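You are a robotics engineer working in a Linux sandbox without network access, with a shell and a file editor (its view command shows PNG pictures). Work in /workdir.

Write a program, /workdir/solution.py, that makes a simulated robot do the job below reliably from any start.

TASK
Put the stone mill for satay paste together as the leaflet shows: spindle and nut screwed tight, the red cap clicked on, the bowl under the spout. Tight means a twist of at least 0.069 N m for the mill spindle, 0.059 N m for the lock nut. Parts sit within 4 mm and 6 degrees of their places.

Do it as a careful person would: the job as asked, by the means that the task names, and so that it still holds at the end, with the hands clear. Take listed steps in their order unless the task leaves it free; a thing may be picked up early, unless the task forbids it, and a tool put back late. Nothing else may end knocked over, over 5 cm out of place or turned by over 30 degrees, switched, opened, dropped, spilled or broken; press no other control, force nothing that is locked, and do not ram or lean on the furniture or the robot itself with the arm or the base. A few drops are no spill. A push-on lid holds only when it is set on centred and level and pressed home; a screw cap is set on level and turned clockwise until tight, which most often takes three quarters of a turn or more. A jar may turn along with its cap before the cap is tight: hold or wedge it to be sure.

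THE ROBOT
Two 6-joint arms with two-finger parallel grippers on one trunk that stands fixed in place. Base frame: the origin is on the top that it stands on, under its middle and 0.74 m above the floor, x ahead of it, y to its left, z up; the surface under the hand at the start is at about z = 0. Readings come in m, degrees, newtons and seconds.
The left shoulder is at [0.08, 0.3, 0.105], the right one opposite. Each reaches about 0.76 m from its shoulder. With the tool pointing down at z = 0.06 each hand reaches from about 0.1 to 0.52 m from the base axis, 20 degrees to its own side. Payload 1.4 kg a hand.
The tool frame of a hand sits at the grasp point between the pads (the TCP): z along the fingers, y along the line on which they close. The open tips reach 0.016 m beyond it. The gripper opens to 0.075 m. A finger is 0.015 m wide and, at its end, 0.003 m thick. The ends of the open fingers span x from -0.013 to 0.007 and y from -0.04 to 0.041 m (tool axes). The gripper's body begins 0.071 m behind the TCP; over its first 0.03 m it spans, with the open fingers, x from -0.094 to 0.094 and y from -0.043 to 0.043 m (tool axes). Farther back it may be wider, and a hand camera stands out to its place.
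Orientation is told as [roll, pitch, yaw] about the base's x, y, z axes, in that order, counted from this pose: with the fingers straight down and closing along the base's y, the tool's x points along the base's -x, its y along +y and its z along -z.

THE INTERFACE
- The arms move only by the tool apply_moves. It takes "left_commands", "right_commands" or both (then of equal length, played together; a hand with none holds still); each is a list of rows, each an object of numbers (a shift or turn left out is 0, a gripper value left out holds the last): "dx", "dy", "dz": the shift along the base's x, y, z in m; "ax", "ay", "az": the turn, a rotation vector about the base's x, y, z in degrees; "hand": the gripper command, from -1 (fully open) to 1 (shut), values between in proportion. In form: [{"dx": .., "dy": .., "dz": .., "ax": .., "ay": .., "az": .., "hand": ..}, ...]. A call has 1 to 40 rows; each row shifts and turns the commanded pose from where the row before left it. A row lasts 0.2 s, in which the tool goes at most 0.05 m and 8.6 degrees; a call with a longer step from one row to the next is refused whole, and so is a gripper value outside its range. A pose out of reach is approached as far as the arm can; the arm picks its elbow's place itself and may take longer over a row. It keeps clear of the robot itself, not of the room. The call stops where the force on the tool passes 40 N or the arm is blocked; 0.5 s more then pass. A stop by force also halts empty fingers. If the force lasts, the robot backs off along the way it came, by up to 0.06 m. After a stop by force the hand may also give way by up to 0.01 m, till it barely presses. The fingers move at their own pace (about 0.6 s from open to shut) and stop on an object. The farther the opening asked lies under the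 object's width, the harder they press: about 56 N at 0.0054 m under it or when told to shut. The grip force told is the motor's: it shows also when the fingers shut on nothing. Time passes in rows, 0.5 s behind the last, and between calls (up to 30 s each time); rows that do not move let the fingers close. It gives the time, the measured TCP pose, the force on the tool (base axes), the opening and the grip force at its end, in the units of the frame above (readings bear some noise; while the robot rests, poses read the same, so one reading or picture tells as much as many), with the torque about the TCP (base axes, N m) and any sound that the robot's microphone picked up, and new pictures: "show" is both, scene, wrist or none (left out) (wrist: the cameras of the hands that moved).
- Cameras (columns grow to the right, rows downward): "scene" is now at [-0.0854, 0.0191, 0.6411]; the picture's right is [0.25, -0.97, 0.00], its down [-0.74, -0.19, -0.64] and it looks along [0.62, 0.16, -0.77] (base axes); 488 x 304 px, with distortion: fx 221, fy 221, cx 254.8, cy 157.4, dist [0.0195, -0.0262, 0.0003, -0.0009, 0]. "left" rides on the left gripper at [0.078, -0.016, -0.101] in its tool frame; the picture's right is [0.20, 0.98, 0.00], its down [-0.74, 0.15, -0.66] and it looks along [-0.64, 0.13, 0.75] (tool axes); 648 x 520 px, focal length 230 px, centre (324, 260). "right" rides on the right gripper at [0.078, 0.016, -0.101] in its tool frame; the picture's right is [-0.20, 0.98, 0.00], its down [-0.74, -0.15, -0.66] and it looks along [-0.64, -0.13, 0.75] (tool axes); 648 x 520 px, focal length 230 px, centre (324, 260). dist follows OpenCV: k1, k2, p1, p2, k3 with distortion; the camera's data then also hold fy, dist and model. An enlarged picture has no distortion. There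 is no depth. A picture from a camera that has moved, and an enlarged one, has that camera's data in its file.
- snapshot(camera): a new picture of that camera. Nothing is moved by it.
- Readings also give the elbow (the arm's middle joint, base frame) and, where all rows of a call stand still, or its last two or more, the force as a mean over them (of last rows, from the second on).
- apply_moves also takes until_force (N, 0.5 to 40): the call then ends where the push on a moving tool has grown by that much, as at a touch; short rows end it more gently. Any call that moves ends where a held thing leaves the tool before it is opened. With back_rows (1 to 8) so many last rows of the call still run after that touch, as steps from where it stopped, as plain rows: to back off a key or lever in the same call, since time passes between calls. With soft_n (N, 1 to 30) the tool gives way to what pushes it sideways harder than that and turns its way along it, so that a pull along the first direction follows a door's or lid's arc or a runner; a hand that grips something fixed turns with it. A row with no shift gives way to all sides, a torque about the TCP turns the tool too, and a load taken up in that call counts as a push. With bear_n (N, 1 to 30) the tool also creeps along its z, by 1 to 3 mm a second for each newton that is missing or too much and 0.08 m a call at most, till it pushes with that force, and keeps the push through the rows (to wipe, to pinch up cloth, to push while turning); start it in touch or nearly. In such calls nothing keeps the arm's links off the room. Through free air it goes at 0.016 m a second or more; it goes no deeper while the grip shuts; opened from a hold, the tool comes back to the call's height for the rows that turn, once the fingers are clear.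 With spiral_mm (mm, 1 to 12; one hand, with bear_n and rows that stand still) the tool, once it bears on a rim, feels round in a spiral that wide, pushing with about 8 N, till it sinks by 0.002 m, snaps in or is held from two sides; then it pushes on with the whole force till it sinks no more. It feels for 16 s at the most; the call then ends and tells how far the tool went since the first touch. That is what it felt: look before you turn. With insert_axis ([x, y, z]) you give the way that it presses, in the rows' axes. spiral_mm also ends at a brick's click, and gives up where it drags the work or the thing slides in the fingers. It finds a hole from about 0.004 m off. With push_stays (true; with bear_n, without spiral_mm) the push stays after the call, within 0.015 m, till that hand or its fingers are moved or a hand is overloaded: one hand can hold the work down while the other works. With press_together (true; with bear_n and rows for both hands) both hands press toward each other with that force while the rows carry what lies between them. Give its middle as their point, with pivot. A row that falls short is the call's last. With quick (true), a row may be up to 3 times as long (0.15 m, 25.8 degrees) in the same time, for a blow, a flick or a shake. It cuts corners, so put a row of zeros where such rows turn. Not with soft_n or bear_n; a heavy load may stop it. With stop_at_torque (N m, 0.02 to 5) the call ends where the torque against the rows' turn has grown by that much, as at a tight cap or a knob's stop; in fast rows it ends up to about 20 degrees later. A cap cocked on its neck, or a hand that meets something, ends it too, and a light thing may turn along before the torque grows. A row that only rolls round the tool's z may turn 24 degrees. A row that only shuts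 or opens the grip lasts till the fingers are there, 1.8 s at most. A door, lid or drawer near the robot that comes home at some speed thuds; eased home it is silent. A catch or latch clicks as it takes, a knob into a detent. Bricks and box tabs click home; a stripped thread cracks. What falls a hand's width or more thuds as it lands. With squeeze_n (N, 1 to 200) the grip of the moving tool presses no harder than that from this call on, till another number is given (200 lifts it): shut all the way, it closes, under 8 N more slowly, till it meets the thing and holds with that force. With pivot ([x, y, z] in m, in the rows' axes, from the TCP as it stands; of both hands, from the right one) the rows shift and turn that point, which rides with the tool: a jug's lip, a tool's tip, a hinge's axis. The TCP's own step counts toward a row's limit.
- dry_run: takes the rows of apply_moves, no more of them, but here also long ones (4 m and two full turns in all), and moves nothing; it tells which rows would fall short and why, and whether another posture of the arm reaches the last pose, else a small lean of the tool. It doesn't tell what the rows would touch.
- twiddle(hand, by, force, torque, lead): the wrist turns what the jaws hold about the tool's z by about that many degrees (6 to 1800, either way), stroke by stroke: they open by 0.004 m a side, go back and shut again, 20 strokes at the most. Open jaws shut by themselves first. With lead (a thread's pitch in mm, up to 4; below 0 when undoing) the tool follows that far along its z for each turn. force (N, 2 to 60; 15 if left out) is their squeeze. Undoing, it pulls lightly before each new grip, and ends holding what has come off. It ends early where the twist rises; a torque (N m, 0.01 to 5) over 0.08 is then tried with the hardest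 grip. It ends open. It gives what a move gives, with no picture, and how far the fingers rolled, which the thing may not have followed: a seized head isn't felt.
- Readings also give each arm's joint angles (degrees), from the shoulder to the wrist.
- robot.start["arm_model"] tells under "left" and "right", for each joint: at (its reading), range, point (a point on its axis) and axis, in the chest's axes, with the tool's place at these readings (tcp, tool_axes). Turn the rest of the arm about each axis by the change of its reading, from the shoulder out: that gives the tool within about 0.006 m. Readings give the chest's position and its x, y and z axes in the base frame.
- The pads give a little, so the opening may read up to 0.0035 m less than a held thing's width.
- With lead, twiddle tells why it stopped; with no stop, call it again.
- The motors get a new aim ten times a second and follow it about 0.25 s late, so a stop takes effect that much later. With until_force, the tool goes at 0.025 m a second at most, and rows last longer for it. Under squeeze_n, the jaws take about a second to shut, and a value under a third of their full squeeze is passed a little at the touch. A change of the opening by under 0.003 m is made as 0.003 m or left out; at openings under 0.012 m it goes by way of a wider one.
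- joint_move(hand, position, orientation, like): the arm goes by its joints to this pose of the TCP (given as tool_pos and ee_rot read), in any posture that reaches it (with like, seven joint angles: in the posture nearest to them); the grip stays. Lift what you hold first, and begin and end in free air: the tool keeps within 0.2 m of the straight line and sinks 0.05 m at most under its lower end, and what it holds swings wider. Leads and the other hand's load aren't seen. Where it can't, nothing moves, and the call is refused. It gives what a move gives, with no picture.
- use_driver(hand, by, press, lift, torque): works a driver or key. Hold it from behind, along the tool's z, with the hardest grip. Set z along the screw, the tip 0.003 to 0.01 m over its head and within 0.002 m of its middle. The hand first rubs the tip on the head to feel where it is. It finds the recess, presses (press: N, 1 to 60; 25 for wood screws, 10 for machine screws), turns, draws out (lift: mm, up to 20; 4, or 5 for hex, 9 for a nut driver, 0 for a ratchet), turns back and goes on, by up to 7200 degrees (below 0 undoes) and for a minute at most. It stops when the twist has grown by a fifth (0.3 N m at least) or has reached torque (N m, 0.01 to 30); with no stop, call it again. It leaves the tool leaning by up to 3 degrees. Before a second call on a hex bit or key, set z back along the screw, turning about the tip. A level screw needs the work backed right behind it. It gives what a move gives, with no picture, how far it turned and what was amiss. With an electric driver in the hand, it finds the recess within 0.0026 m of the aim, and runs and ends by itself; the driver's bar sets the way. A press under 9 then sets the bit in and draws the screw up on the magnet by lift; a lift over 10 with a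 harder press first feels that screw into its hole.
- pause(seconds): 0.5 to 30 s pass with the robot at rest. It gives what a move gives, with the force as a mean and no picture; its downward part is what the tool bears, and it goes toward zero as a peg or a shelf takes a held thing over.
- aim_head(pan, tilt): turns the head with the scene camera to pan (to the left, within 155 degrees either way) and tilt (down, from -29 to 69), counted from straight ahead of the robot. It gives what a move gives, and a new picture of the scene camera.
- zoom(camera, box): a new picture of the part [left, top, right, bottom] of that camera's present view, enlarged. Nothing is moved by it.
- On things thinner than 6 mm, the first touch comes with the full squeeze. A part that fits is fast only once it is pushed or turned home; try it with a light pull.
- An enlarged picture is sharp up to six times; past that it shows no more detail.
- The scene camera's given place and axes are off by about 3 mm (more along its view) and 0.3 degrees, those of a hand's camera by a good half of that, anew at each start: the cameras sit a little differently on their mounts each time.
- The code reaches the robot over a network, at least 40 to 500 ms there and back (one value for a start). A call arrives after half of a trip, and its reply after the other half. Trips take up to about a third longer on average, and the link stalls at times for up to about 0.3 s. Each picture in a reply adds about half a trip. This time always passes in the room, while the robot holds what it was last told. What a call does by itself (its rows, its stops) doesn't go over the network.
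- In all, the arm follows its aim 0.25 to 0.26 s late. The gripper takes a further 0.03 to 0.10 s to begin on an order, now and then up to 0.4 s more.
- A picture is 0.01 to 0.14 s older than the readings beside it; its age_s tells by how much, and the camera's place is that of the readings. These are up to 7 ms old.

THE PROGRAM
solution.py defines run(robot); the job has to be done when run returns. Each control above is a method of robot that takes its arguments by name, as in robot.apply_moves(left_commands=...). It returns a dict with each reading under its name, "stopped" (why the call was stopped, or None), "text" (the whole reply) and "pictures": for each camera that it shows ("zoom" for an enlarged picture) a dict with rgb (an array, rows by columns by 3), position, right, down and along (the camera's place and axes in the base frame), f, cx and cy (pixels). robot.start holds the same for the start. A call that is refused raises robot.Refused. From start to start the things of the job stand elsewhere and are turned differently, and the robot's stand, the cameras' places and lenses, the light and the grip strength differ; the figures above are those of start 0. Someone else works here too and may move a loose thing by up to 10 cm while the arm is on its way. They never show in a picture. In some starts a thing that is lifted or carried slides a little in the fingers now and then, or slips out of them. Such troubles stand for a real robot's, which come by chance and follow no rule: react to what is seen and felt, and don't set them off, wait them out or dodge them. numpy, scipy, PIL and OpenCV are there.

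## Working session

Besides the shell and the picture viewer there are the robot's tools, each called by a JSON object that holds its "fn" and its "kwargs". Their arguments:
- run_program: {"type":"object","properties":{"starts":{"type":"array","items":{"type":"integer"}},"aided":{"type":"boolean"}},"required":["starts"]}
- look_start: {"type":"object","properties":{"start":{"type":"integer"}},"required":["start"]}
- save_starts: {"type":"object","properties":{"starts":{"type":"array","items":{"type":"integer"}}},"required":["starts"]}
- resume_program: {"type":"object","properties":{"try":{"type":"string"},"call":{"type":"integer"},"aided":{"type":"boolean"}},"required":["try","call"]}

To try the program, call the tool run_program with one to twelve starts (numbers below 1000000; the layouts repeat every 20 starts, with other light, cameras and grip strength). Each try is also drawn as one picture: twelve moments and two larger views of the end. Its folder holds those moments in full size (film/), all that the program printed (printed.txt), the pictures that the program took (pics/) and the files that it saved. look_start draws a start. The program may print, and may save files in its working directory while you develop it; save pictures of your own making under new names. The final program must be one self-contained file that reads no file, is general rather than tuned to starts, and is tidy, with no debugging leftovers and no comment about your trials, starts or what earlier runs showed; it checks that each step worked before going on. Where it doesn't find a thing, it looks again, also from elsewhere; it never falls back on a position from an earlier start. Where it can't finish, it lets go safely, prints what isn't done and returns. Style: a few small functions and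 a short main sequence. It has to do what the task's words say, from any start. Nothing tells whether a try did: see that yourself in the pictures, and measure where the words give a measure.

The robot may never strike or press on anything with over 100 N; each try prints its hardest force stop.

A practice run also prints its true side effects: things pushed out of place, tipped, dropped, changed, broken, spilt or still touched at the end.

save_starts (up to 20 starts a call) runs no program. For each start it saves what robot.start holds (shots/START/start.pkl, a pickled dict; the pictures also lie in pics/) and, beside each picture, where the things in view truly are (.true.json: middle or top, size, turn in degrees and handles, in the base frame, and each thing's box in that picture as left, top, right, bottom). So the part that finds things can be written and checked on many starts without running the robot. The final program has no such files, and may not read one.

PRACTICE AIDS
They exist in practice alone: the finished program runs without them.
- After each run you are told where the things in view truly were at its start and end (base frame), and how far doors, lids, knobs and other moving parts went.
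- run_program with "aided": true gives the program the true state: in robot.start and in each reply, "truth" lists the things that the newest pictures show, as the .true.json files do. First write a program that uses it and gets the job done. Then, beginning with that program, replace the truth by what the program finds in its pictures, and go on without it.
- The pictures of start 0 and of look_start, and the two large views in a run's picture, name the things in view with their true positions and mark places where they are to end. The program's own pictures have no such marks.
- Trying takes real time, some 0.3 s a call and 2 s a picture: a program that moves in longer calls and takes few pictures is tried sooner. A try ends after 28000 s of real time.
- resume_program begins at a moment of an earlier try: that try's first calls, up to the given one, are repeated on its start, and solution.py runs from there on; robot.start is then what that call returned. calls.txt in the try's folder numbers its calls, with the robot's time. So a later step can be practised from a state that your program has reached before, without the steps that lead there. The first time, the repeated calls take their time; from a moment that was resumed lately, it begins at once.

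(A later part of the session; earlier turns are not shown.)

```bash
cd /workdir; cat src/1_geometry.py src/2_vision.py
```

```text
"""Puts the stone mill together as its leaflet shows.

Things are found by laying the edges of their models on the pictures. A Kalman filter keeps their
poses together with the errors of the arms and cameras, so that each look also calibrates the arm.
Lengths are in metres and angles in radians, but models and spreads are in millimetres and degrees.
"""
from collections import namedtuple
from itertools import accumulate

import cv2
import numpy as np
from scipy.spatial.transform import Rotation

MM, DEG = 0.001, np.pi / 180
UNITS = np.repeat([MM, DEG], 3)


class Trouble(Exception):
    """A step did not go as planned."""


# ---------------------------------------------------------------- poses

def unit(v):
    return v / (np.linalg.norm(v, axis=-1, keepdims=True) + 1e-12)


def about(axis, angles):
    """Rotation matrices about the x, y or z axis."""
    angles = np.asarray(angles, float)
    return Rotation.from_rotvec(angles.reshape(-1, 1) * np.eye(3)[axis]).as_matrix().reshape(*angles.shape, 3, 3)


def pose(place=(0, 0, 0), turn=np.eye(3)):
    """4 x 4 poses from places and rotation matrices."""
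    T = np.tile(np.eye(4), (*np.broadcast_shapes(np.shape(place)[:-1], turn.shape[:-2]), 1, 1))
    T[..., :3, :3], T[..., :3, 3] = turn, place
    return T


def inv(T):
    return np.linalg.inv(T)


def raised(T, height):
    return pose(np.multiply.outer(height, (0, 0, 1))) @ T


def put(T, points):
    """Points, as rows, carried by one pose or by each of several."""
    turned = np.asarray(points) @ np.swapaxes(T[..., :3, :3], -1, -2)
    return turned + (T[..., :3, 3] if np.ndim(points) == 1 else T[..., None, :3, 3])


def gap(A, B):
    """The shift and turn, in A's axes, that lead from pose A to pose B."""
    T = inv(A) @ B
    return np.r_[T[:3, 3], Rotation.from_matrix(T[:3, :3]).as_rotvec()]


def moved(T, step):
    return T @ pose(step[..., :3], Rotation.from_rotvec(step[..., 3:]).as_matrix())


def adjoint(T):
    """The matrix that carries a small shift and turn from T's frame to the frame that T is given in."""
    R = T[:3, :3]
    return np.block([[R, np.cross(T[:3, 3], R.T).T], [0 * R, R]])


# ---------------------------------------------------------------- shapes

Shape = namedtuple("Shape", "points tangents left right triangles blocks")


def loft(rings, step, blocks=()):
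    """The surface through a stack of closed outlines: points on its edges, with the faces on both sides."""
    a, d = rings[:-1] * MM, rings[1:] * MM
    b, c = np.roll(a, -1, 1), np.roll(d, -1, 1)
    faces = unit(np.cross(d - b, c - a))
    edges = np.concatenate([np.stack(e, -2).reshape(-1, 4, 3) for e in
                            ((a[1:], b[1:], faces[:-1], faces[1:]), (a, d, np.roll(faces, 1, 1), faces))])
    edges = edges[(edges[:, 2] * edges[:, 3]).sum(1) < 0.99999]
    count = np.ceil(np.linalg.norm(edges[:, 1] - edges[:, 0], axis=1) / (step * MM)).astype(int)
    share = np.concatenate([(np.arange(n) + 0.5) / n for n in count])[:, None]
    start, end, left, right = np.repeat(edges, count, 0).transpose(1, 0, 2)
    coarse = rings[:, ::max(1, rings.shape[1] // 24)] * MM
    a, d = coarse[:-1], coarse[1:]
    b, c = np.roll(a, -1, 1), np.roll(d, -1, 1)
    triangles = np.concatenate([np.stack(t, -2).reshape(-1, 3, 3) for t in ((a, c, b), (a, d, c))])
    return Shape(start + share * (end - start), unit(end - start), left, right, triangles, np.reshape(blocks, (-1, 7)) * MM)


def lathe(profile, x=0.0, step=2.0, sides=48):
    """A turned solid from (radius, height) pairs, listed from the top outward and down."""
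    angle = np.arange(sides) * 2 * np.pi / sides
    rings = np.array([np.c_[x + r * np.cos(angle), r * np.sin(angle), z + 0 * angle] for r, z in profile])
    walls = [(max(r, s), low, high) for (r, high), (s, low) in zip(profile, profile[1:]) if high > low + 1.3]
    return loft(rings, step, [(x - r, -r, low, x + r, r, high, r) for r, low, high in walls])


def slab(x0, x1, y0, y1, z0, z1, corner=0.0, step=4.0):
    """A box with rounded upright edges."""
    arc = np.linspace(0, np.pi / 2, 6 if corner else 1) + np.c_[0:4] * np.pi / 2
    centres = np.array([(x1, y1), (x0, y1), (x0, y0), (x1, y0)]) + corner * np.array([(-1, -1), (1, -1), (1, 1), (-1, 1)])
    outline = (centres[:, None] + corner * np.stack([np.cos(arc), np.sin(arc)], -1)).reshape(-1, 2)
    middle = 0 * outline + outline.mean(0)
    rings = np.array([np.c_[o, np.full(len(o), z)] for o, z in ((middle, z1), (outline, z1), (outline, z0), (middle, z0))])
    return loft(rings, step, (x0, y0, z0, x1, y1, z1, corner))


def hole(radius, z, x=0.0):
    return lathe([(radius, z - 0.4), (radius, z), (radius + 0.4, z)], x, sides=24)


def join(*shapes):
    return Shape(*map(np.concatenate, zip(*shapes)))


def hidden(points, eye, triangles):
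    """Which points lie behind one of the triangles, seen from the eye."""
    corners = triangles - eye
    corners = corners[np.linalg.det(corners) < -1e-13]
    rays = points - eye
    rays = rays - 1.2 * MM * unit(rays)
    u, v, w = inv(corners).astype("f4").transpose(2, 0, 1) @ rays.T.astype("f4")
    return ((u > 0) & (v > 0) & (w > 0) & (u + v + w > 1)).any(0)


def contour(shape, eye, screens=()):
    """Indices of the edge points that show from the eye: outlines and sharp creases."""
    rays = eye - shape.points
    left, right = (rays * shape.left).sum(1) > 0, (rays * shape.right).sum(1) > 0
    sharp = (shape.left * shape.right).sum(1) < 0.6
    index = np.flatnonzero((left != right) | (left & sharp))
    return index[~hidden(shape.points[index], eye, np.concatenate([shape.triangles, *screens]))]


def distances(points, blocks):
    """How far each point lies outside each block (below 0: inside), with the blocks as the first axis."""
    result = []
    for block in blocks:
        x, y, z = np.moveaxis(np.abs(points - (block[:3] + block[3:6]) / 2) - (block[3:6] - block[:3]) / 2, -1, 0)
        x, y = x + block[6], y + block[6]
        side = np.hypot(x.clip(0), y.clip(0)) + np.maximum(x, y).clip(None, 0) - block[6]
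        result.append(np.hypot(side.clip(0), z.clip(0)) + np.maximum(side, z).clip(None, 0))
    return np.array(result)


# ---------------------------------------------------------------- edges in pictures

class View:
    """A picture without distortion, with its camera and its colour gradients."""

    def __init__(self, picture, camera):
        self.rgb, self.camera, self.f = picture["rgb"], camera, picture["f"]
        self.centre = np.array([picture["cx"], picture["cy"]]) - 0.5
        self.size = np.array(self.rgb.shape[1::-1])
        self.logs = cv2.GaussianBlur(np.log(self.rgb.astype("f4") + 15), (0, 0), 1.1)
        self.slopes = [cv2.Sobel(self.logs, -1, *d, scale=1 / 8) for d in ((1, 0), (0, 1))]
        self.noise = max(0.006, 2.5 * float(np.median(np.linalg.norm(self.slopes[0], axis=2))))

    def pixels(self, T, points):
        local = put(inv(self.camera.pose()) @ T, points)
        return local[..., :2] / np.maximum(local[..., 2:], 1e-3) * self.f + self.centre

    def shows(self, pixels, margin=3):
        return ((pixels > margin) & (pixels < self.size - margin)).all(-1)

    def eye(self, T):
        return put(inv(T), self.camera.pose()[:3, 3])

    def outline(self, shape, T, screens=()):
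        """Indices of the edge points that the picture shows of a shape at pose T."""
        index = contour(shape, self.eye(T), [put(inv(T), s) for s in screens])
        return index[self.shows(self.pixels(T, shape.points[index]))]

    def trace(self, shape, T, index):
        """Pixels and normals of these edge points, and how a shift and turn of the shape moves them."""
        points = shape.points[index]
        pixels = self.pixels(T, points)
        normals = unit(self.pixels(T, points + 1e-4 * shape.tangents[index]) - pixels)[:, ::-1] * (1, -1)
        pull = np.stack([((self.pixels(T, points + 1e-5 * e) - pixels) * normals).sum(1) for e in np.eye(3)], 1) * 1e5
        return pixels, normals, np.c_[pull, np.cross(points, pull)]

    def edges_near(self, pixels, normals, reach):
        """For each pixel, the offset of the likeliest edge along its normal, and how clear that edge is."""
        offsets = np.arange(-int(reach) - 1, int(reach) + 2)
        line = (pixels[:, None] + offsets[:, None] * normals[:, None]).astype("f4")
        gx, gy = (cv2.remap(s, line, None, cv2.INTER_LINEAR) for s in self.slopes)
        nx, ny = normals.T[..., None, None]
        steep = (np.linalg.norm(gx * nx + gy * ny, axis=-1) - 0.7 * np.linalg.norm(gx * ny - gy * nx, axis=-1)).clip(0)
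        before, here, after = steep[:, :-2], steep[:, 1:-1], steep[:, 2:]
        clear = (here >= before) * (here > after) * here ** 2 / (here ** 2 + self.noise ** 2)
        best = np.argmax(clear * here ** 0.3 * np.exp(-(offsets[1:-1] / reach) ** 2), 1)
        before, here, after, clear = (a[np.arange(len(best)), best] for a in (before, here, after, clear))
        return offsets[best + 1] + np.clip((after - before) / (4 * here - 2 * before - 2 * after + 1e-9), -0.5, 0.5), clear

    def edge_maps(self, slack):
        """For eight directions, how clearly an edge of that direction lies within slack pixels."""
        gx, gy = self.slopes
        xx, xy, yy = (gx * gx).sum(2), (gx * gy).sum(2), (gy * gy).sum(2)
        maps = []
        for c, s in about(2, np.arange(8) * np.pi / 8)[:, :2, 0].astype("f4"):
            along = np.abs(c * c * xx + 2 * c * s * xy + s * s * yy)
            steep = (np.sqrt(along) - 1.5 * np.sqrt(np.abs(xx + yy - along))).clip(0) ** 2
            clear = cv2.dilate(steep / (steep + self.noise ** 2), np.ones((2 * slack + 1,) * 2))
            maps.append(cv2.blur(clear, (slack + 1 | 1,) * 2))
        return np.array(maps)


Fit = namedtuple("Fit", "pose score information count")


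def fit(view, shape, T, prior, doubt, screens=(), reaches=(8, 6, 4, 3, 2)):
    """Move a shape from pose T till its edges lie on the picture's, held to the prior pose by its covariance."""
    stiffness = inv(doubt)
    for turn, reach in enumerate(reaches):
        if turn % 2 == 0:
            index = view.outline(shape, T, screens)
        if len(index) < 8:
            return Fit(prior, 0.0, 0 * doubt, 0)
        pixels, normals, slope = view.trace(shape, T, index)
        offset, clear = view.edges_near(pixels, normals, reach)
        step = np.zeros(6)
        for width in (1.0, 0.5, 0.3, 0.3):
            weight = clear / (1 + ((offset - slope @ step) / max(width * reach, 0.7)) ** 2) ** 2
            weighted = slope.T * weight * min(1, 60 / len(index)) / max(1, reach / 3) ** 2
            step = np.linalg.solve(weighted @ slope + stiffness, weighted @ offset + stiffness @ gap(T, prior))
        T = moved(T, step)
    return Fit(T, np.mean(clear * np.exp(-((offset - slope @ step) / 1.5) ** 2)), weighted @ slope, len(index))


def directions(normals):
    return np.round(np.arctan2(normals[..., 1], normals[..., 0]) * 8 / np.pi).astype(int) % 8


def guesses(view, shape, T, doubt, index, reach, count=5):
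    """The poses, among those that the doubt allows, at which the shape meets most edges."""
    index, slack = index[::1 + len(index) // 150], 2 + reach // 25
    steps = np.r_[[np.zeros(6)], np.random.default_rng(0).multivariate_normal(np.zeros(6), doubt, 300)]
    poses = moved(T, steps[np.argsort(((steps @ inv(doubt)) * steps).sum(1))])
    pixels = view.pixels(poses, shape.points[index])
    shifts = pixels.mean(1) - pixels[0].mean(0)
    pixels -= shifts[:, None]
    margin = 2 * reach + 1
    maps = np.pad(view.edge_maps(slack), ((0, 0), (margin, margin), (margin, margin)), constant_values=0.1)
    camera = view.camera.pose()
    scale = put(inv(camera) @ T, shape.points[index])[:, 2].mean() / view.f
    found, tried = [], np.zeros(len(poses), bool)
    for _ in range(25):
        k = np.argmin(tried)
        tried |= np.linalg.norm(pixels - pixels[k], axis=2).mean(1) < slack
        origins = (pixels[k].round().astype(int) + margin - reach).clip(0, view.size + margin - 1)
        votes = sum(maps[d, v:v + margin, u:u + margin] for d, (u, v) in zip(directions(view.trace(shape, poses[k], index)[1]), origins))
        for v, u in np.argwhere((votes == cv2.dilate(votes, np.ones((9, 9)))) & (votes > 0.7 * votes.max())):
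            found.append((votes[v, u], camera[:3, :2] @ ((u - reach, v - reach) - shifts[k]) * scale, k))
        if tried.all():
            break
    return [pose(shift) @ poses[k] for _, shift, k in sorted(found, key=lambda f: -f[0])[:count]]


def camera_pose(picture):
    axes = np.column_stack([picture[k] for k in ("right", "down", "along")])
    return pose(picture["position"], Rotation.from_matrix(axes).as_matrix())


# ---------------------------------------------------------------- what is known, and how well

class Body:
    """Something with a pose on its parent, and perhaps a shape."""

    def __init__(self, name="", shape=None):
        self.name, self.shape, self.parent, self.local = name, shape, None, np.eye(4)

    def pose(self):
        return self.parent.pose() @ self.local if self.parent else self.local

    def screws(self):
        """How its six unknowns move it, in the room's frame."""
        return adjoint(self.pose())

    def nudge(self, step):
        self.local = moved(self.local, step)


class Belief:
    """A Kalman filter over a tree of bodies, with six unknowns for each."""

    def __init__(self):
        self.cells, self.doubt = {}, np.zeros((0, 0))

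    def fix(self, body, parent, T, spread, frame=None):
        """Forget what is known of a body, and put it on a parent at pose T."""
        if body not in self.cells:
            self.cells[body] = slice(len(self.doubt), len(self.doubt) + 6)
            self.doubt = np.pad(self.doubt, (0, 6))
        body.parent, body.local = parent, inv(parent.pose()) @ T if parent else T
        self.doubt[self.cells[body]] = self.doubt[:, self.cells[body]] = 0
        self.loosen(body, spread, frame)
        return body

    def loosen(self, body, spread, frame=None):
        """Allow that a body has moved by the spread, along and about the axes of the frame or its own."""
        root = (np.eye(6) if frame is None else adjoint(inv(body.pose()) @ frame)) * spread * UNITS
        self.doubt[self.cells[body], self.cells[body]] += root @ root.T

    def between(self, body, other):
        """How the unknowns move a body against another, in its own frame."""
        slope, into = np.zeros((6, len(self.doubt))), adjoint(inv(body.pose()))
        for link, sign in ((body, 1), (other, -1)):
            while link:
                slope[:, self.cells[link]] += sign * into @ link.screws()
                link = link.parent
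        return slope

    def measure(self, view, body, screens=(), least=0.45):
        """Look for a body where it is thought to be. Learn from it if it is there; return how well it fits."""
        T, slope = body.pose(), self.between(body, view.camera)
        index = view.outline(body.shape, T, screens)
        if len(index) < 12:
            return 0.0
        depth = np.r_[view.eye(T), 0, 0, 0] * 0.1 * MM / np.ptp(body.shape.points[index], axis=0).max()
        doubt = slope @ self.doubt @ slope.T + np.diag((0.1 * UNITS) ** 2) + np.outer(depth, depth)
        pull = view.trace(body.shape, T, index)[2]
        reach = int(4 + 4 * np.sqrt(np.percentile(((pull @ doubt) * pull).sum(1), 80)))
        starts = [T] + (guesses(view, body.shape, T, doubt, index, min(reach, 120)) if reach > 7 else [])
        reaches = np.geomspace(np.clip(reach / 3, 5, 12), 2, 7)
        fits = [fit(view, body.shape, start, T, doubt, screens, reaches) for start in starts]
        surprises = [gap(T, f.pose) @ np.linalg.solve(doubt, gap(T, f.pose)) for f in fits]
        best, surprise = max(zip(fits, surprises), key=lambda pair: pair[0].score - 0.004 * pair[1])
        score = best.score - 0.004 * max(0, surprise - 20)
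        if score >= least:
            gain = self.doubt @ slope.T @ inv(doubt)
            self.doubt -= gain @ (doubt - inv(inv(doubt) + best.information)) @ gain.T
            self.doubt = (self.doubt + self.doubt.T) / 2
            steps = gain @ gap(T, best.pose)
            for other, cells in self.cells.items():
                other.nudge(steps[cells])
        return score
```

```bash
cd /workdir; cat src/3_models.py src/4_arm.py
```

```text
# ---------------------------------------------------------------- the kit and the robot

def ring(inner, outer, height, edge):
    return lathe([(inner, height / 2), (inner, height), (outer - edge, height), (outer, height - edge), (outer, edge),
                  (outer - edge, 0), (inner, 0), (inner, height / 2)])


# The mill's origin is the top middle of the lower stone, the board's the middle of its underside; x runs along the spout.
MILL = join(lathe([(0, 0), (46.9, 0), (46.9, -19.7), (72.9, -19.7), (72.9, -8.9), (83, -8.9), (83, -24), (0, -24)], step=12),
            hole(3.9, 0.01), slab(-49, 49, -49, 49, -76, -24, step=8), slab(-90, 180, -85, 85, -89.6, -76, 10.6, step=8),
            *[slab(83, 108.8, y, y + 7.3, -26.6, -8.9, step=7) for y in (-15.1, 7.8)],
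            *[slab(89.7, 130.8, y, y + 9.6, -76, -71.8, step=8) for y in (-29.2, 19.6)])
BOARD = join(slab(-410, 410, -170, 170, 0, 9, step=12), slab(-385.5, -195.5, 82, 118, 9, 27, step=6),
             *[slab(x - 6, x + 6, -120, -80, 9, 16, step=8) for x in (-200, -135)],
             *[slab(x - 4, x + 4, -132, -88, 9, 16, step=8) for x in (235, 302)])
BOARD_TOP, MILL_TOP, PITCH = 9 * MM, 99 * MM, 1.25 * MM


class Seat:
    """A place on a host that takes a part. Counted outward from it: where the way in begins, how far a part must get, and where it stops."""

    def __init__(self, host, place, entry, home, stop=-20, way=(0, 0, 1), turn=np.eye(3), gate=None):
        self.host, self.place, self.entry, self.home, self.stop = host, np.multiply(place, MM), entry * MM, home * MM, stop * MM
        self.way, self.turn, self.stages = unit(np.array(way)), turn, [gate, self] if gate else [self]

    def pose(self, spin=0.0, out=0.0):
        """A part's pose in the seat, or some way out of it."""
        return self.host.pose() @ pose(self.place + out * self.way, self.turn @ about(2, spin))

    def hover(self, spin=0.0):
        """A part's pose well above the way in."""
        return raised(self.stages[0].pose(spin, self.stages[0].entry), 0.025)

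    def outward(self):
        return self.host.pose()[:3, :3] @ self.way

    def out(self, part):
        return (part.pose() - self.pose())[:3, 3] @ self.outward()

    def spin(self, part):
        return np.arctan2(*(inv(self.pose()) @ part.pose())[1::-1, 0])


class Part(Body):
    """A part to be fitted, with the point and width to grip it by. Its origin is the middle of its underside, its z its axis."""

    def __init__(self, name, shape, hold, width, seat, squeeze=40, keyed=False):
        super().__init__(name, shape)
        self.hold, self.width, self.seat, self.squeeze, self.keyed = np.multiply(hold, MM), width * MM, seat, squeeze, keyed
        self.height = shape.points[:, 2].max()

    def fitted(self):
        return self.parent is self.seat.host


def kit(mill):
    """The parts, in the leaflet's order."""
    spindle = Part("spindle", lathe([(0, 92), (3.1, 92), (3.6, 91.3), (3.6, 76), (5.2, 76), (6, 75.2), (6, 10.5), (5.5, 10), (3.7, 10),
                                     (3.7, 1), (3, 0), (0, 0)], step=3), (0, 0, 40), 12, Seat(mill, (0, 0, -10), 10, 11.5))
    brass = Part("brass ring", ring(6.5, 13, 5, 0.7), (0, 0, 5.2), 26, Seat(spindle, (0, 0, 10), 82, 8))
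    stone = Part("upper stone", join(lathe([(0, 49), (25.8, 49), (25.8, 33), (47, 33), (47, 0), (0, 0)], step=7), hole(6.6, 49),
                                     hole(5.1, 33, 38), hole(6.5, 33, -37)), (0, 0, 42), 51.6, Seat(spindle, (0, 0, 10.5), 81.5, 4), 200, True)
    crank = Part("crank arm", join(slab(-16, 106, -14, 14, 0, 12, 10), hole(6.5, 12), hole(4.4, 12, 38),
                                   lathe([(0, 69), (3, 69), (4, 68), (4, 12)], 90, 3, 24)), (90, 0, 40), 8, Seat(spindle, (0, 0, 59.5), 32.5, 7), 40, True)
    peg = Part("drive peg", lathe([(0, 53), (6.9, 53), (7.9, 51.9), (7.9, 40), (3.9, 40), (3.9, 1.9), (2.6, 0), (0, 0)]),
               (0, 0, 46), 16, Seat(stone, (38, 0, 21), 12, 4, gate=Seat(crank, (38, 0, -1), 13, 6, 2)))
    washer = Part("white washer", ring(6.5, 12.5, 4, 0.5), (0, 0, 5.2), 25, Seat(spindle, (0, 0, 71.5), 20.5, 8))
    nut = Part("lock nut", lathe([(4.2, 7), (4.2, 14), (12.9, 14), (13.5, 13.4), (13.5, 5.6), (12.9, 5), (8.5, 5), (8.5, 0.5), (8, 0), (4.2, 0), (4.2, 7)]),
               (0, 0, 9), 27, Seat(spindle, (0, 0, 76), 16, 11.5), 20)
    grip = Part("crank grip", lathe([(4.35, 24), (4.35, 48), (9.4, 48), (10.4, 47), (12.1, 26.4), (12.1, 21.6), (10.4, 1), (9.4, 0), (4.35, 0), (4.35, 24)]),
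                (0, 0, 24), 24, Seat(crank, (90, 0, 12), 57, 6))
    cap = Part("red cap", lathe([(0, 14), (7.5, 13.3), (9, 12), (9, 0.7), (8.3, 0), (4, 0), (4, 8), (0, 8)]), (0, 0, 7), 18, Seat(crank, (90, 0, 61), 8, 6))
    hopper = Part("feed hopper", lathe([(4, 30), (17, 60), (18.5, 60), (18.5, 51), (8, 31), (7.6, 11), (5.7, 11), (5.7, 3), (4, 0), (3, 0), (3, 20)]),
                  (0, 0, 56), 37, Seat(stone, (-37, 0, 22), 11, 4), 15)
    bowl = Part("bowl", lathe([(0, 7), (20, 10), (25.7, 32), (28, 32), (26.4, 16), (24.5, 12), (18.7, 5), (18.7, 0), (0, 0)], step=4),
                (0, 0, 27), 56, Seat(mill, (122, 0, -76), 28, 3, 0.7, (1, 0, 0.12)), 15)
    return [spindle, brass, stone, crank, peg, washer, nut, grip, cap, hopper, bowl]


DOWN = np.diag([-1.0, 1.0, -1.0])
SHOULDER, UPPER_ARM, FOREARM, WRIST_LINK = np.array([0.02, 0, 0.1049]), 0.264, 0.2523, 0.074
LIMITS = np.array([[-140, -28, 30, -11.8, -88, -118], [140, 165, 160, 164, 88, 118]]) * DEG
# In the tool's frame: where the wrist's axes meet, and the point of the pads that pinches.
WRIST, PINCH = np.array([-44, 0, -166.3]) * MM, np.array([4, 0, 12.3]) * MM
WIDEST = 75 * MM
# Cuts through a finger from its tip up: z, x of its back, y of its inner and outer face. Its front is at x = 7.
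FINGER = np.array([(16.2, -3.3, 0, 2.7), (7.8, -11.9, 0, 4.3), (-10.9, -28.8, 0.85, 7.5), (-52.7, -66.2, 3.45, 25.1), (-58, -66, 4, 25.5)])
CARRIAGE = slab(-80, -25, -55, 55, -100, -51)
# Balls that cover the gripper's body and the left hand's camera: x, y, z, radius.
BALLS = np.array([(x, y, -78, 24) for x in (-70, -42, -14) for y in (-38, 0, 38)] + [(-44, 0, z, 34) for z in (-115, -145, -175)]
                 + [(86, -17, -110, 21), (55, -12, -135, 14), (20, -6, -150, 14)]) * MM


def fingers(opening, margin=0.0):
    half, front = opening / MM / 2, 7 + margin
    rings = np.array([[(front, half + near, z), (front, half + far, z), (back, half + far, z), (back, half + near, z)]
                      for z, back, near, far in FINGER + margin * np.array([1, -1, 0, 1])])
    rings = np.r_[[0 * rings[0] + rings[0].mean(0)], rings]
    return join(loft(rings, 3), loft(rings[:, ::-1] * (1, -1, 1), 3))


def finger_balls(opening):
    balls = []
    for z in (14.7, 10, 4, -3, -11, -21, -33, -47):
        back, near, far = (np.interp(-z, -FINGER[:, 0], column) for column in FINGER.T[1:])
        radius = (far - near) / 2
        balls += [(x, side * (opening / MM / 2 + near + radius), z, radius) for x in np.linspace(back + radius, 7 - radius, 4) for side in (1, -1)]
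    return np.array(balls) * MM


def aim(heading, lean):
    """The tool's orientation with level jaws, the fingers leaning from straight down toward the heading."""
    return about(2, heading) @ about(1, -np.asarray(lean)) @ DOWN


def joints(T):
    """Joint angles for tool poses over the arm's foot: swing, upper arm, elbow, wrist pitch, wrist yaw, roll."""
    x, y, z = np.moveaxis(put(T, WRIST), -1, 0)
    R = about(2, -np.arctan2(y, x)) @ T[..., :3, :3]
    pitch = np.arctan2(R[..., 0, 2], -R[..., 2, 2])
    R = about(1, pitch) @ R
    out, up = np.hypot(x, y) - SHOULDER[0] - WRIST_LINK * np.sin(pitch), z - SHOULDER[2] + WRIST_LINK * np.cos(pitch)
    elbow = np.arccos(np.clip((UPPER_ARM ** 2 + FOREARM ** 2 - out ** 2 - up ** 2) / (2 * UPPER_ARM * FOREARM), -1, 1))
    lift = np.arctan2(up, out) + np.arctan2(FOREARM * np.sin(elbow), UPPER_ARM - FOREARM * np.cos(elbow))
    return np.stack([np.arctan2(y, x), lift, elbow, pitch - lift - elbow + np.pi, np.arcsin(R[..., 1, 2].clip(-1, 1)),
                     np.arctan2(R[..., 0, 1], -R[..., 0, 0])], -1)


def links(q):
    """The frames of the six joints, and the tool's pose, over the arm's foot."""
    q = np.moveaxis(q, -1, 0)
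    steps = [pose(turn=about(2, q[0])), pose(SHOULDER, about(1, -q[1])), pose((UPPER_ARM, 0, 0), about(1, np.pi - q[2])),
             pose((FOREARM, 0, 0), about(1, -q[3])), pose((0, 0, -WRIST_LINK), about(0, q[4])), pose(turn=DOWN @ about(2, q[5])), pose(-WRIST)]
    return list(accumulate(steps, np.matmul))


# ---------------------------------------------------------------- an arm

class Arm(Body):
    """One arm with its hand and camera. Its own unknowns are the offsets of its joints."""

    def __init__(self, shop, name):
        super().__init__(name)
        self.shop, self.offsets, self.q, self.held = shop, np.zeros(6), None, None
        start, belief = shop.robot.start, shop.belief
        self.foot = pose((*start["arm_model"][name]["point"][0][:2], 0))
        self.side = np.sign(self.foot[1, 3])
        self.rest = pose((0.40, self.side * 0.33, 0.40), aim(self.side * 5 * DEG, 75 * DEG))
        belief.fix(self, belief.fix(Body(), None, self.foot, (5, 5, 3, 0.2, 0.2, 0.4)), self.foot, [2] * 6)
        self.hand = belief.fix(Body("fingers"), self, self.pose(), (1.5, 1.5, 1.5, 0.5, 0.5, 1))
        self.read(start)
        self.sent, self.ease = links(self.q)[-1], np.zeros(6)
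        self.camera = belief.fix(Body(name), self.hand, camera_pose(start["pictures"][name]), (1.8, 1.8, 1.8, 0.2, 0.2, 0.2))

    def screws(self):
        frames = self.parent.pose() @ links(self.q + self.offsets)[:6]
        axes = frames[range(6), :3, (2, 1, 1, 1, 0, 2)]
        return np.c_[np.cross(frames[:, :3, 3], axes), axes].T * (1, -1, -1, -1, 1, 1) * DEG / UNITS

    def nudge(self, step):
        self.offsets += step * DEG / UNITS
        self.local = links(self.q + self.offsets)[-1]

    def read(self, reply):
        turn = Rotation.from_euler("xyz", reply[self.name + "_ee_rot"], degrees=True).as_matrix()
        q = joints(inv(self.foot) @ pose(reply[self.name + "_tool_pos"], turn @ DOWN))
        way = 0 if self.q is None else min(1, np.linalg.norm(q - self.q))
        self.q, self.opening = q, reply[self.name + "_opening"]
        self.nudge(np.zeros(6))
        self.shop.belief.loosen(self.hand, np.repeat([1, 0.25], 3) * (0.2 + 1.1 * np.sqrt(way)))
        self.hand.shape = fingers(self.opening)

    def solve(self, T):
        """The joint readings at which the hand is at these poses."""
        return joints(inv(self.parent.pose()) @ T @ inv(self.hand.local)) - self.offsets

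    def balls(self, q, opening, load=None):
        """Centres and radii of balls that cover the arm, and what it holds, at these joint readings."""
        frames = [self.parent.pose() @ frame for frame in links(q + self.offsets)]
        hand = np.r_[finger_balls(opening), BALLS * (1, self.side, 1, 1)]
        if load:
            points = put(load.local, load.shape.points[::1 + len(load.shape.points) // 60])
            hand = np.r_[hand, np.c_[points, np.full(len(points), 2 * MM)]]
        forearm = np.linspace((0, 0, 0), (FOREARM, 0, 0), 5)
        centres = np.concatenate([put(frames[-1] @ self.hand.local, hand[:, :3]), put(frames[2], forearm)], -2)
        return centres, np.r_[hand[:, 3], [0.05] * 5]

    def strain(self, q):
        """A cost for postures near the joints' limits or with a twisted wrist; infinite beyond the limits."""
        slack = np.minimum(q - LIMITS[0], LIMITS[1] - q) / DEG
        cost = ((1 - slack / 14).clip(0) ** 2).sum(-1) + 0.15 * (q[..., 4:] ** 2).sum(-1)
        return np.where(slack.min(-1) > 2.5, cost, np.inf)

    def bend(self, T):
        """The pose that pinches at the same point and leans no more than the arm needs to reach it."""
        poses = T @ pose(PINCH, about(1, np.outer(np.arange(0, 50, 5), (1, -1)).ravel() * DEG)) @ pose(-PINCH)
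        return poses[np.argmax(self.strain(self.solve(poses)) < 1.2)]

    def command(self, rows, **options):
        reply = self.shop.robot.apply_moves(**{self.name + "_commands": rows}, **options)
        self.read(reply)
        return reply

    def follow(self, path, pace=0.03, **options):
        """Move through a path of joint readings, by at most the pace in each row."""
        poses, rows = links(np.vstack([self.q, path]))[-1], []
        for A, B in zip(poses, poses[1:]):
            step = (gap(A, B).reshape(2, 3) @ A[:3, :3].T) / [[1], [DEG]]
            count = int(max(np.linalg.norm(step, axis=1) / (pace, 8))) + 1
            rows += [dict(zip(("dx", "dy", "dz", "ax", "ay", "az"), (step.ravel() / count).tolist()))] * count
        self.sent = pose(self.sent[:3, 3] + poses[-1, :3, 3] - poses[0, :3, 3], poses[-1, :3, :3] @ poses[0, :3, :3].T @ self.sent[:3, :3])
        for first in range(0, len(rows), 40):
            reply = self.command(rows[first:first + 40], **options)
            if reply["stopped"]:
                self.sent = links(self.q)[-1]
                break
        return reply

    def pressure(self):
        """How far the command has run ahead of the hand, beyond what it did when the hand was free."""
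        return self.sent[:3, 3] - links(self.q + self.ease)[-1][:3, 3]

    def relax(self):
        self.follow(2 * self.q + self.ease - joints(self.sent))

    def settle(self, T, within=0.7 * MM, pace=0.012):
        """Go straight to a pose, and correct what the soft joints leave."""
        for gain in (1, 0.8, 0.7, 0.6, 0.6, 0.6, 0.5):
            if self.follow([self.q + gain * (self.solve(T) - self.q)] * 3, pace)["stopped"]:
                raise Trouble("the arm met something")
            miss = gap(self.hand.pose(), T)
            if np.linalg.norm(miss[:3]) < within and np.linalg.norm(miss[3:]) < within * 1.2 * DEG / MM:
                break

    def travel(self, T):
        """Go to a far pose by the joints, in a bow that keeps clear of everything."""
        goal, share = self.solve(T), np.linspace(0, 1, 21)[1:, None]
        if (np.abs(goal - goal.clip(*LIMITS)) > 2 * DEG).any():
            raise Trouble("the place is out of reach")
        bows = np.r_[[np.zeros(6)], self.shop.random.normal((0, 14, -4, 0, 0, 0), (12, 14, 16, 14, 10, 8), (70, 6)) * DEG]
        paths = self.q + (goal - self.q) * (3 - 2 * share) * share ** 2 + bows[:, None] * np.sin(np.pi * share).clip(0) ** 1.2
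        paths = paths.clip(np.min([LIMITS[0] + 3 * DEG, goal, self.q], 0), np.max([LIMITS[1] - 3 * DEG, goal, self.q], 0))
        gaps = self.shop.clearances(self, *self.balls(paths, self.opening, self.held))
        cost = ((1 - gaps / 0.035).clip(0) ** 3).sum((0, 2)) + 50 * (gaps.min(0) < 0).sum(1) + np.linalg.norm(bows, axis=1)
        cost += 0.3 * self.strain(paths).clip(0, 3).sum(1) + (paths[..., 2] - 140 * DEG).clip(0).sum(1) * 3
        if self.follow(paths[np.argmin(cost)], 0.04)["stopped"]:
            raise Trouble("the arm was stopped on its way")

    def open(self, opening):
        self.command([{"hand": float(np.clip(1 - 2 * opening / WIDEST, -1, 1))}])

    def shut(self, squeeze):
        self.ease = joints(self.sent) - self.q
        self.command([{"hand": 1.0}], squeeze_n=squeeze)
```

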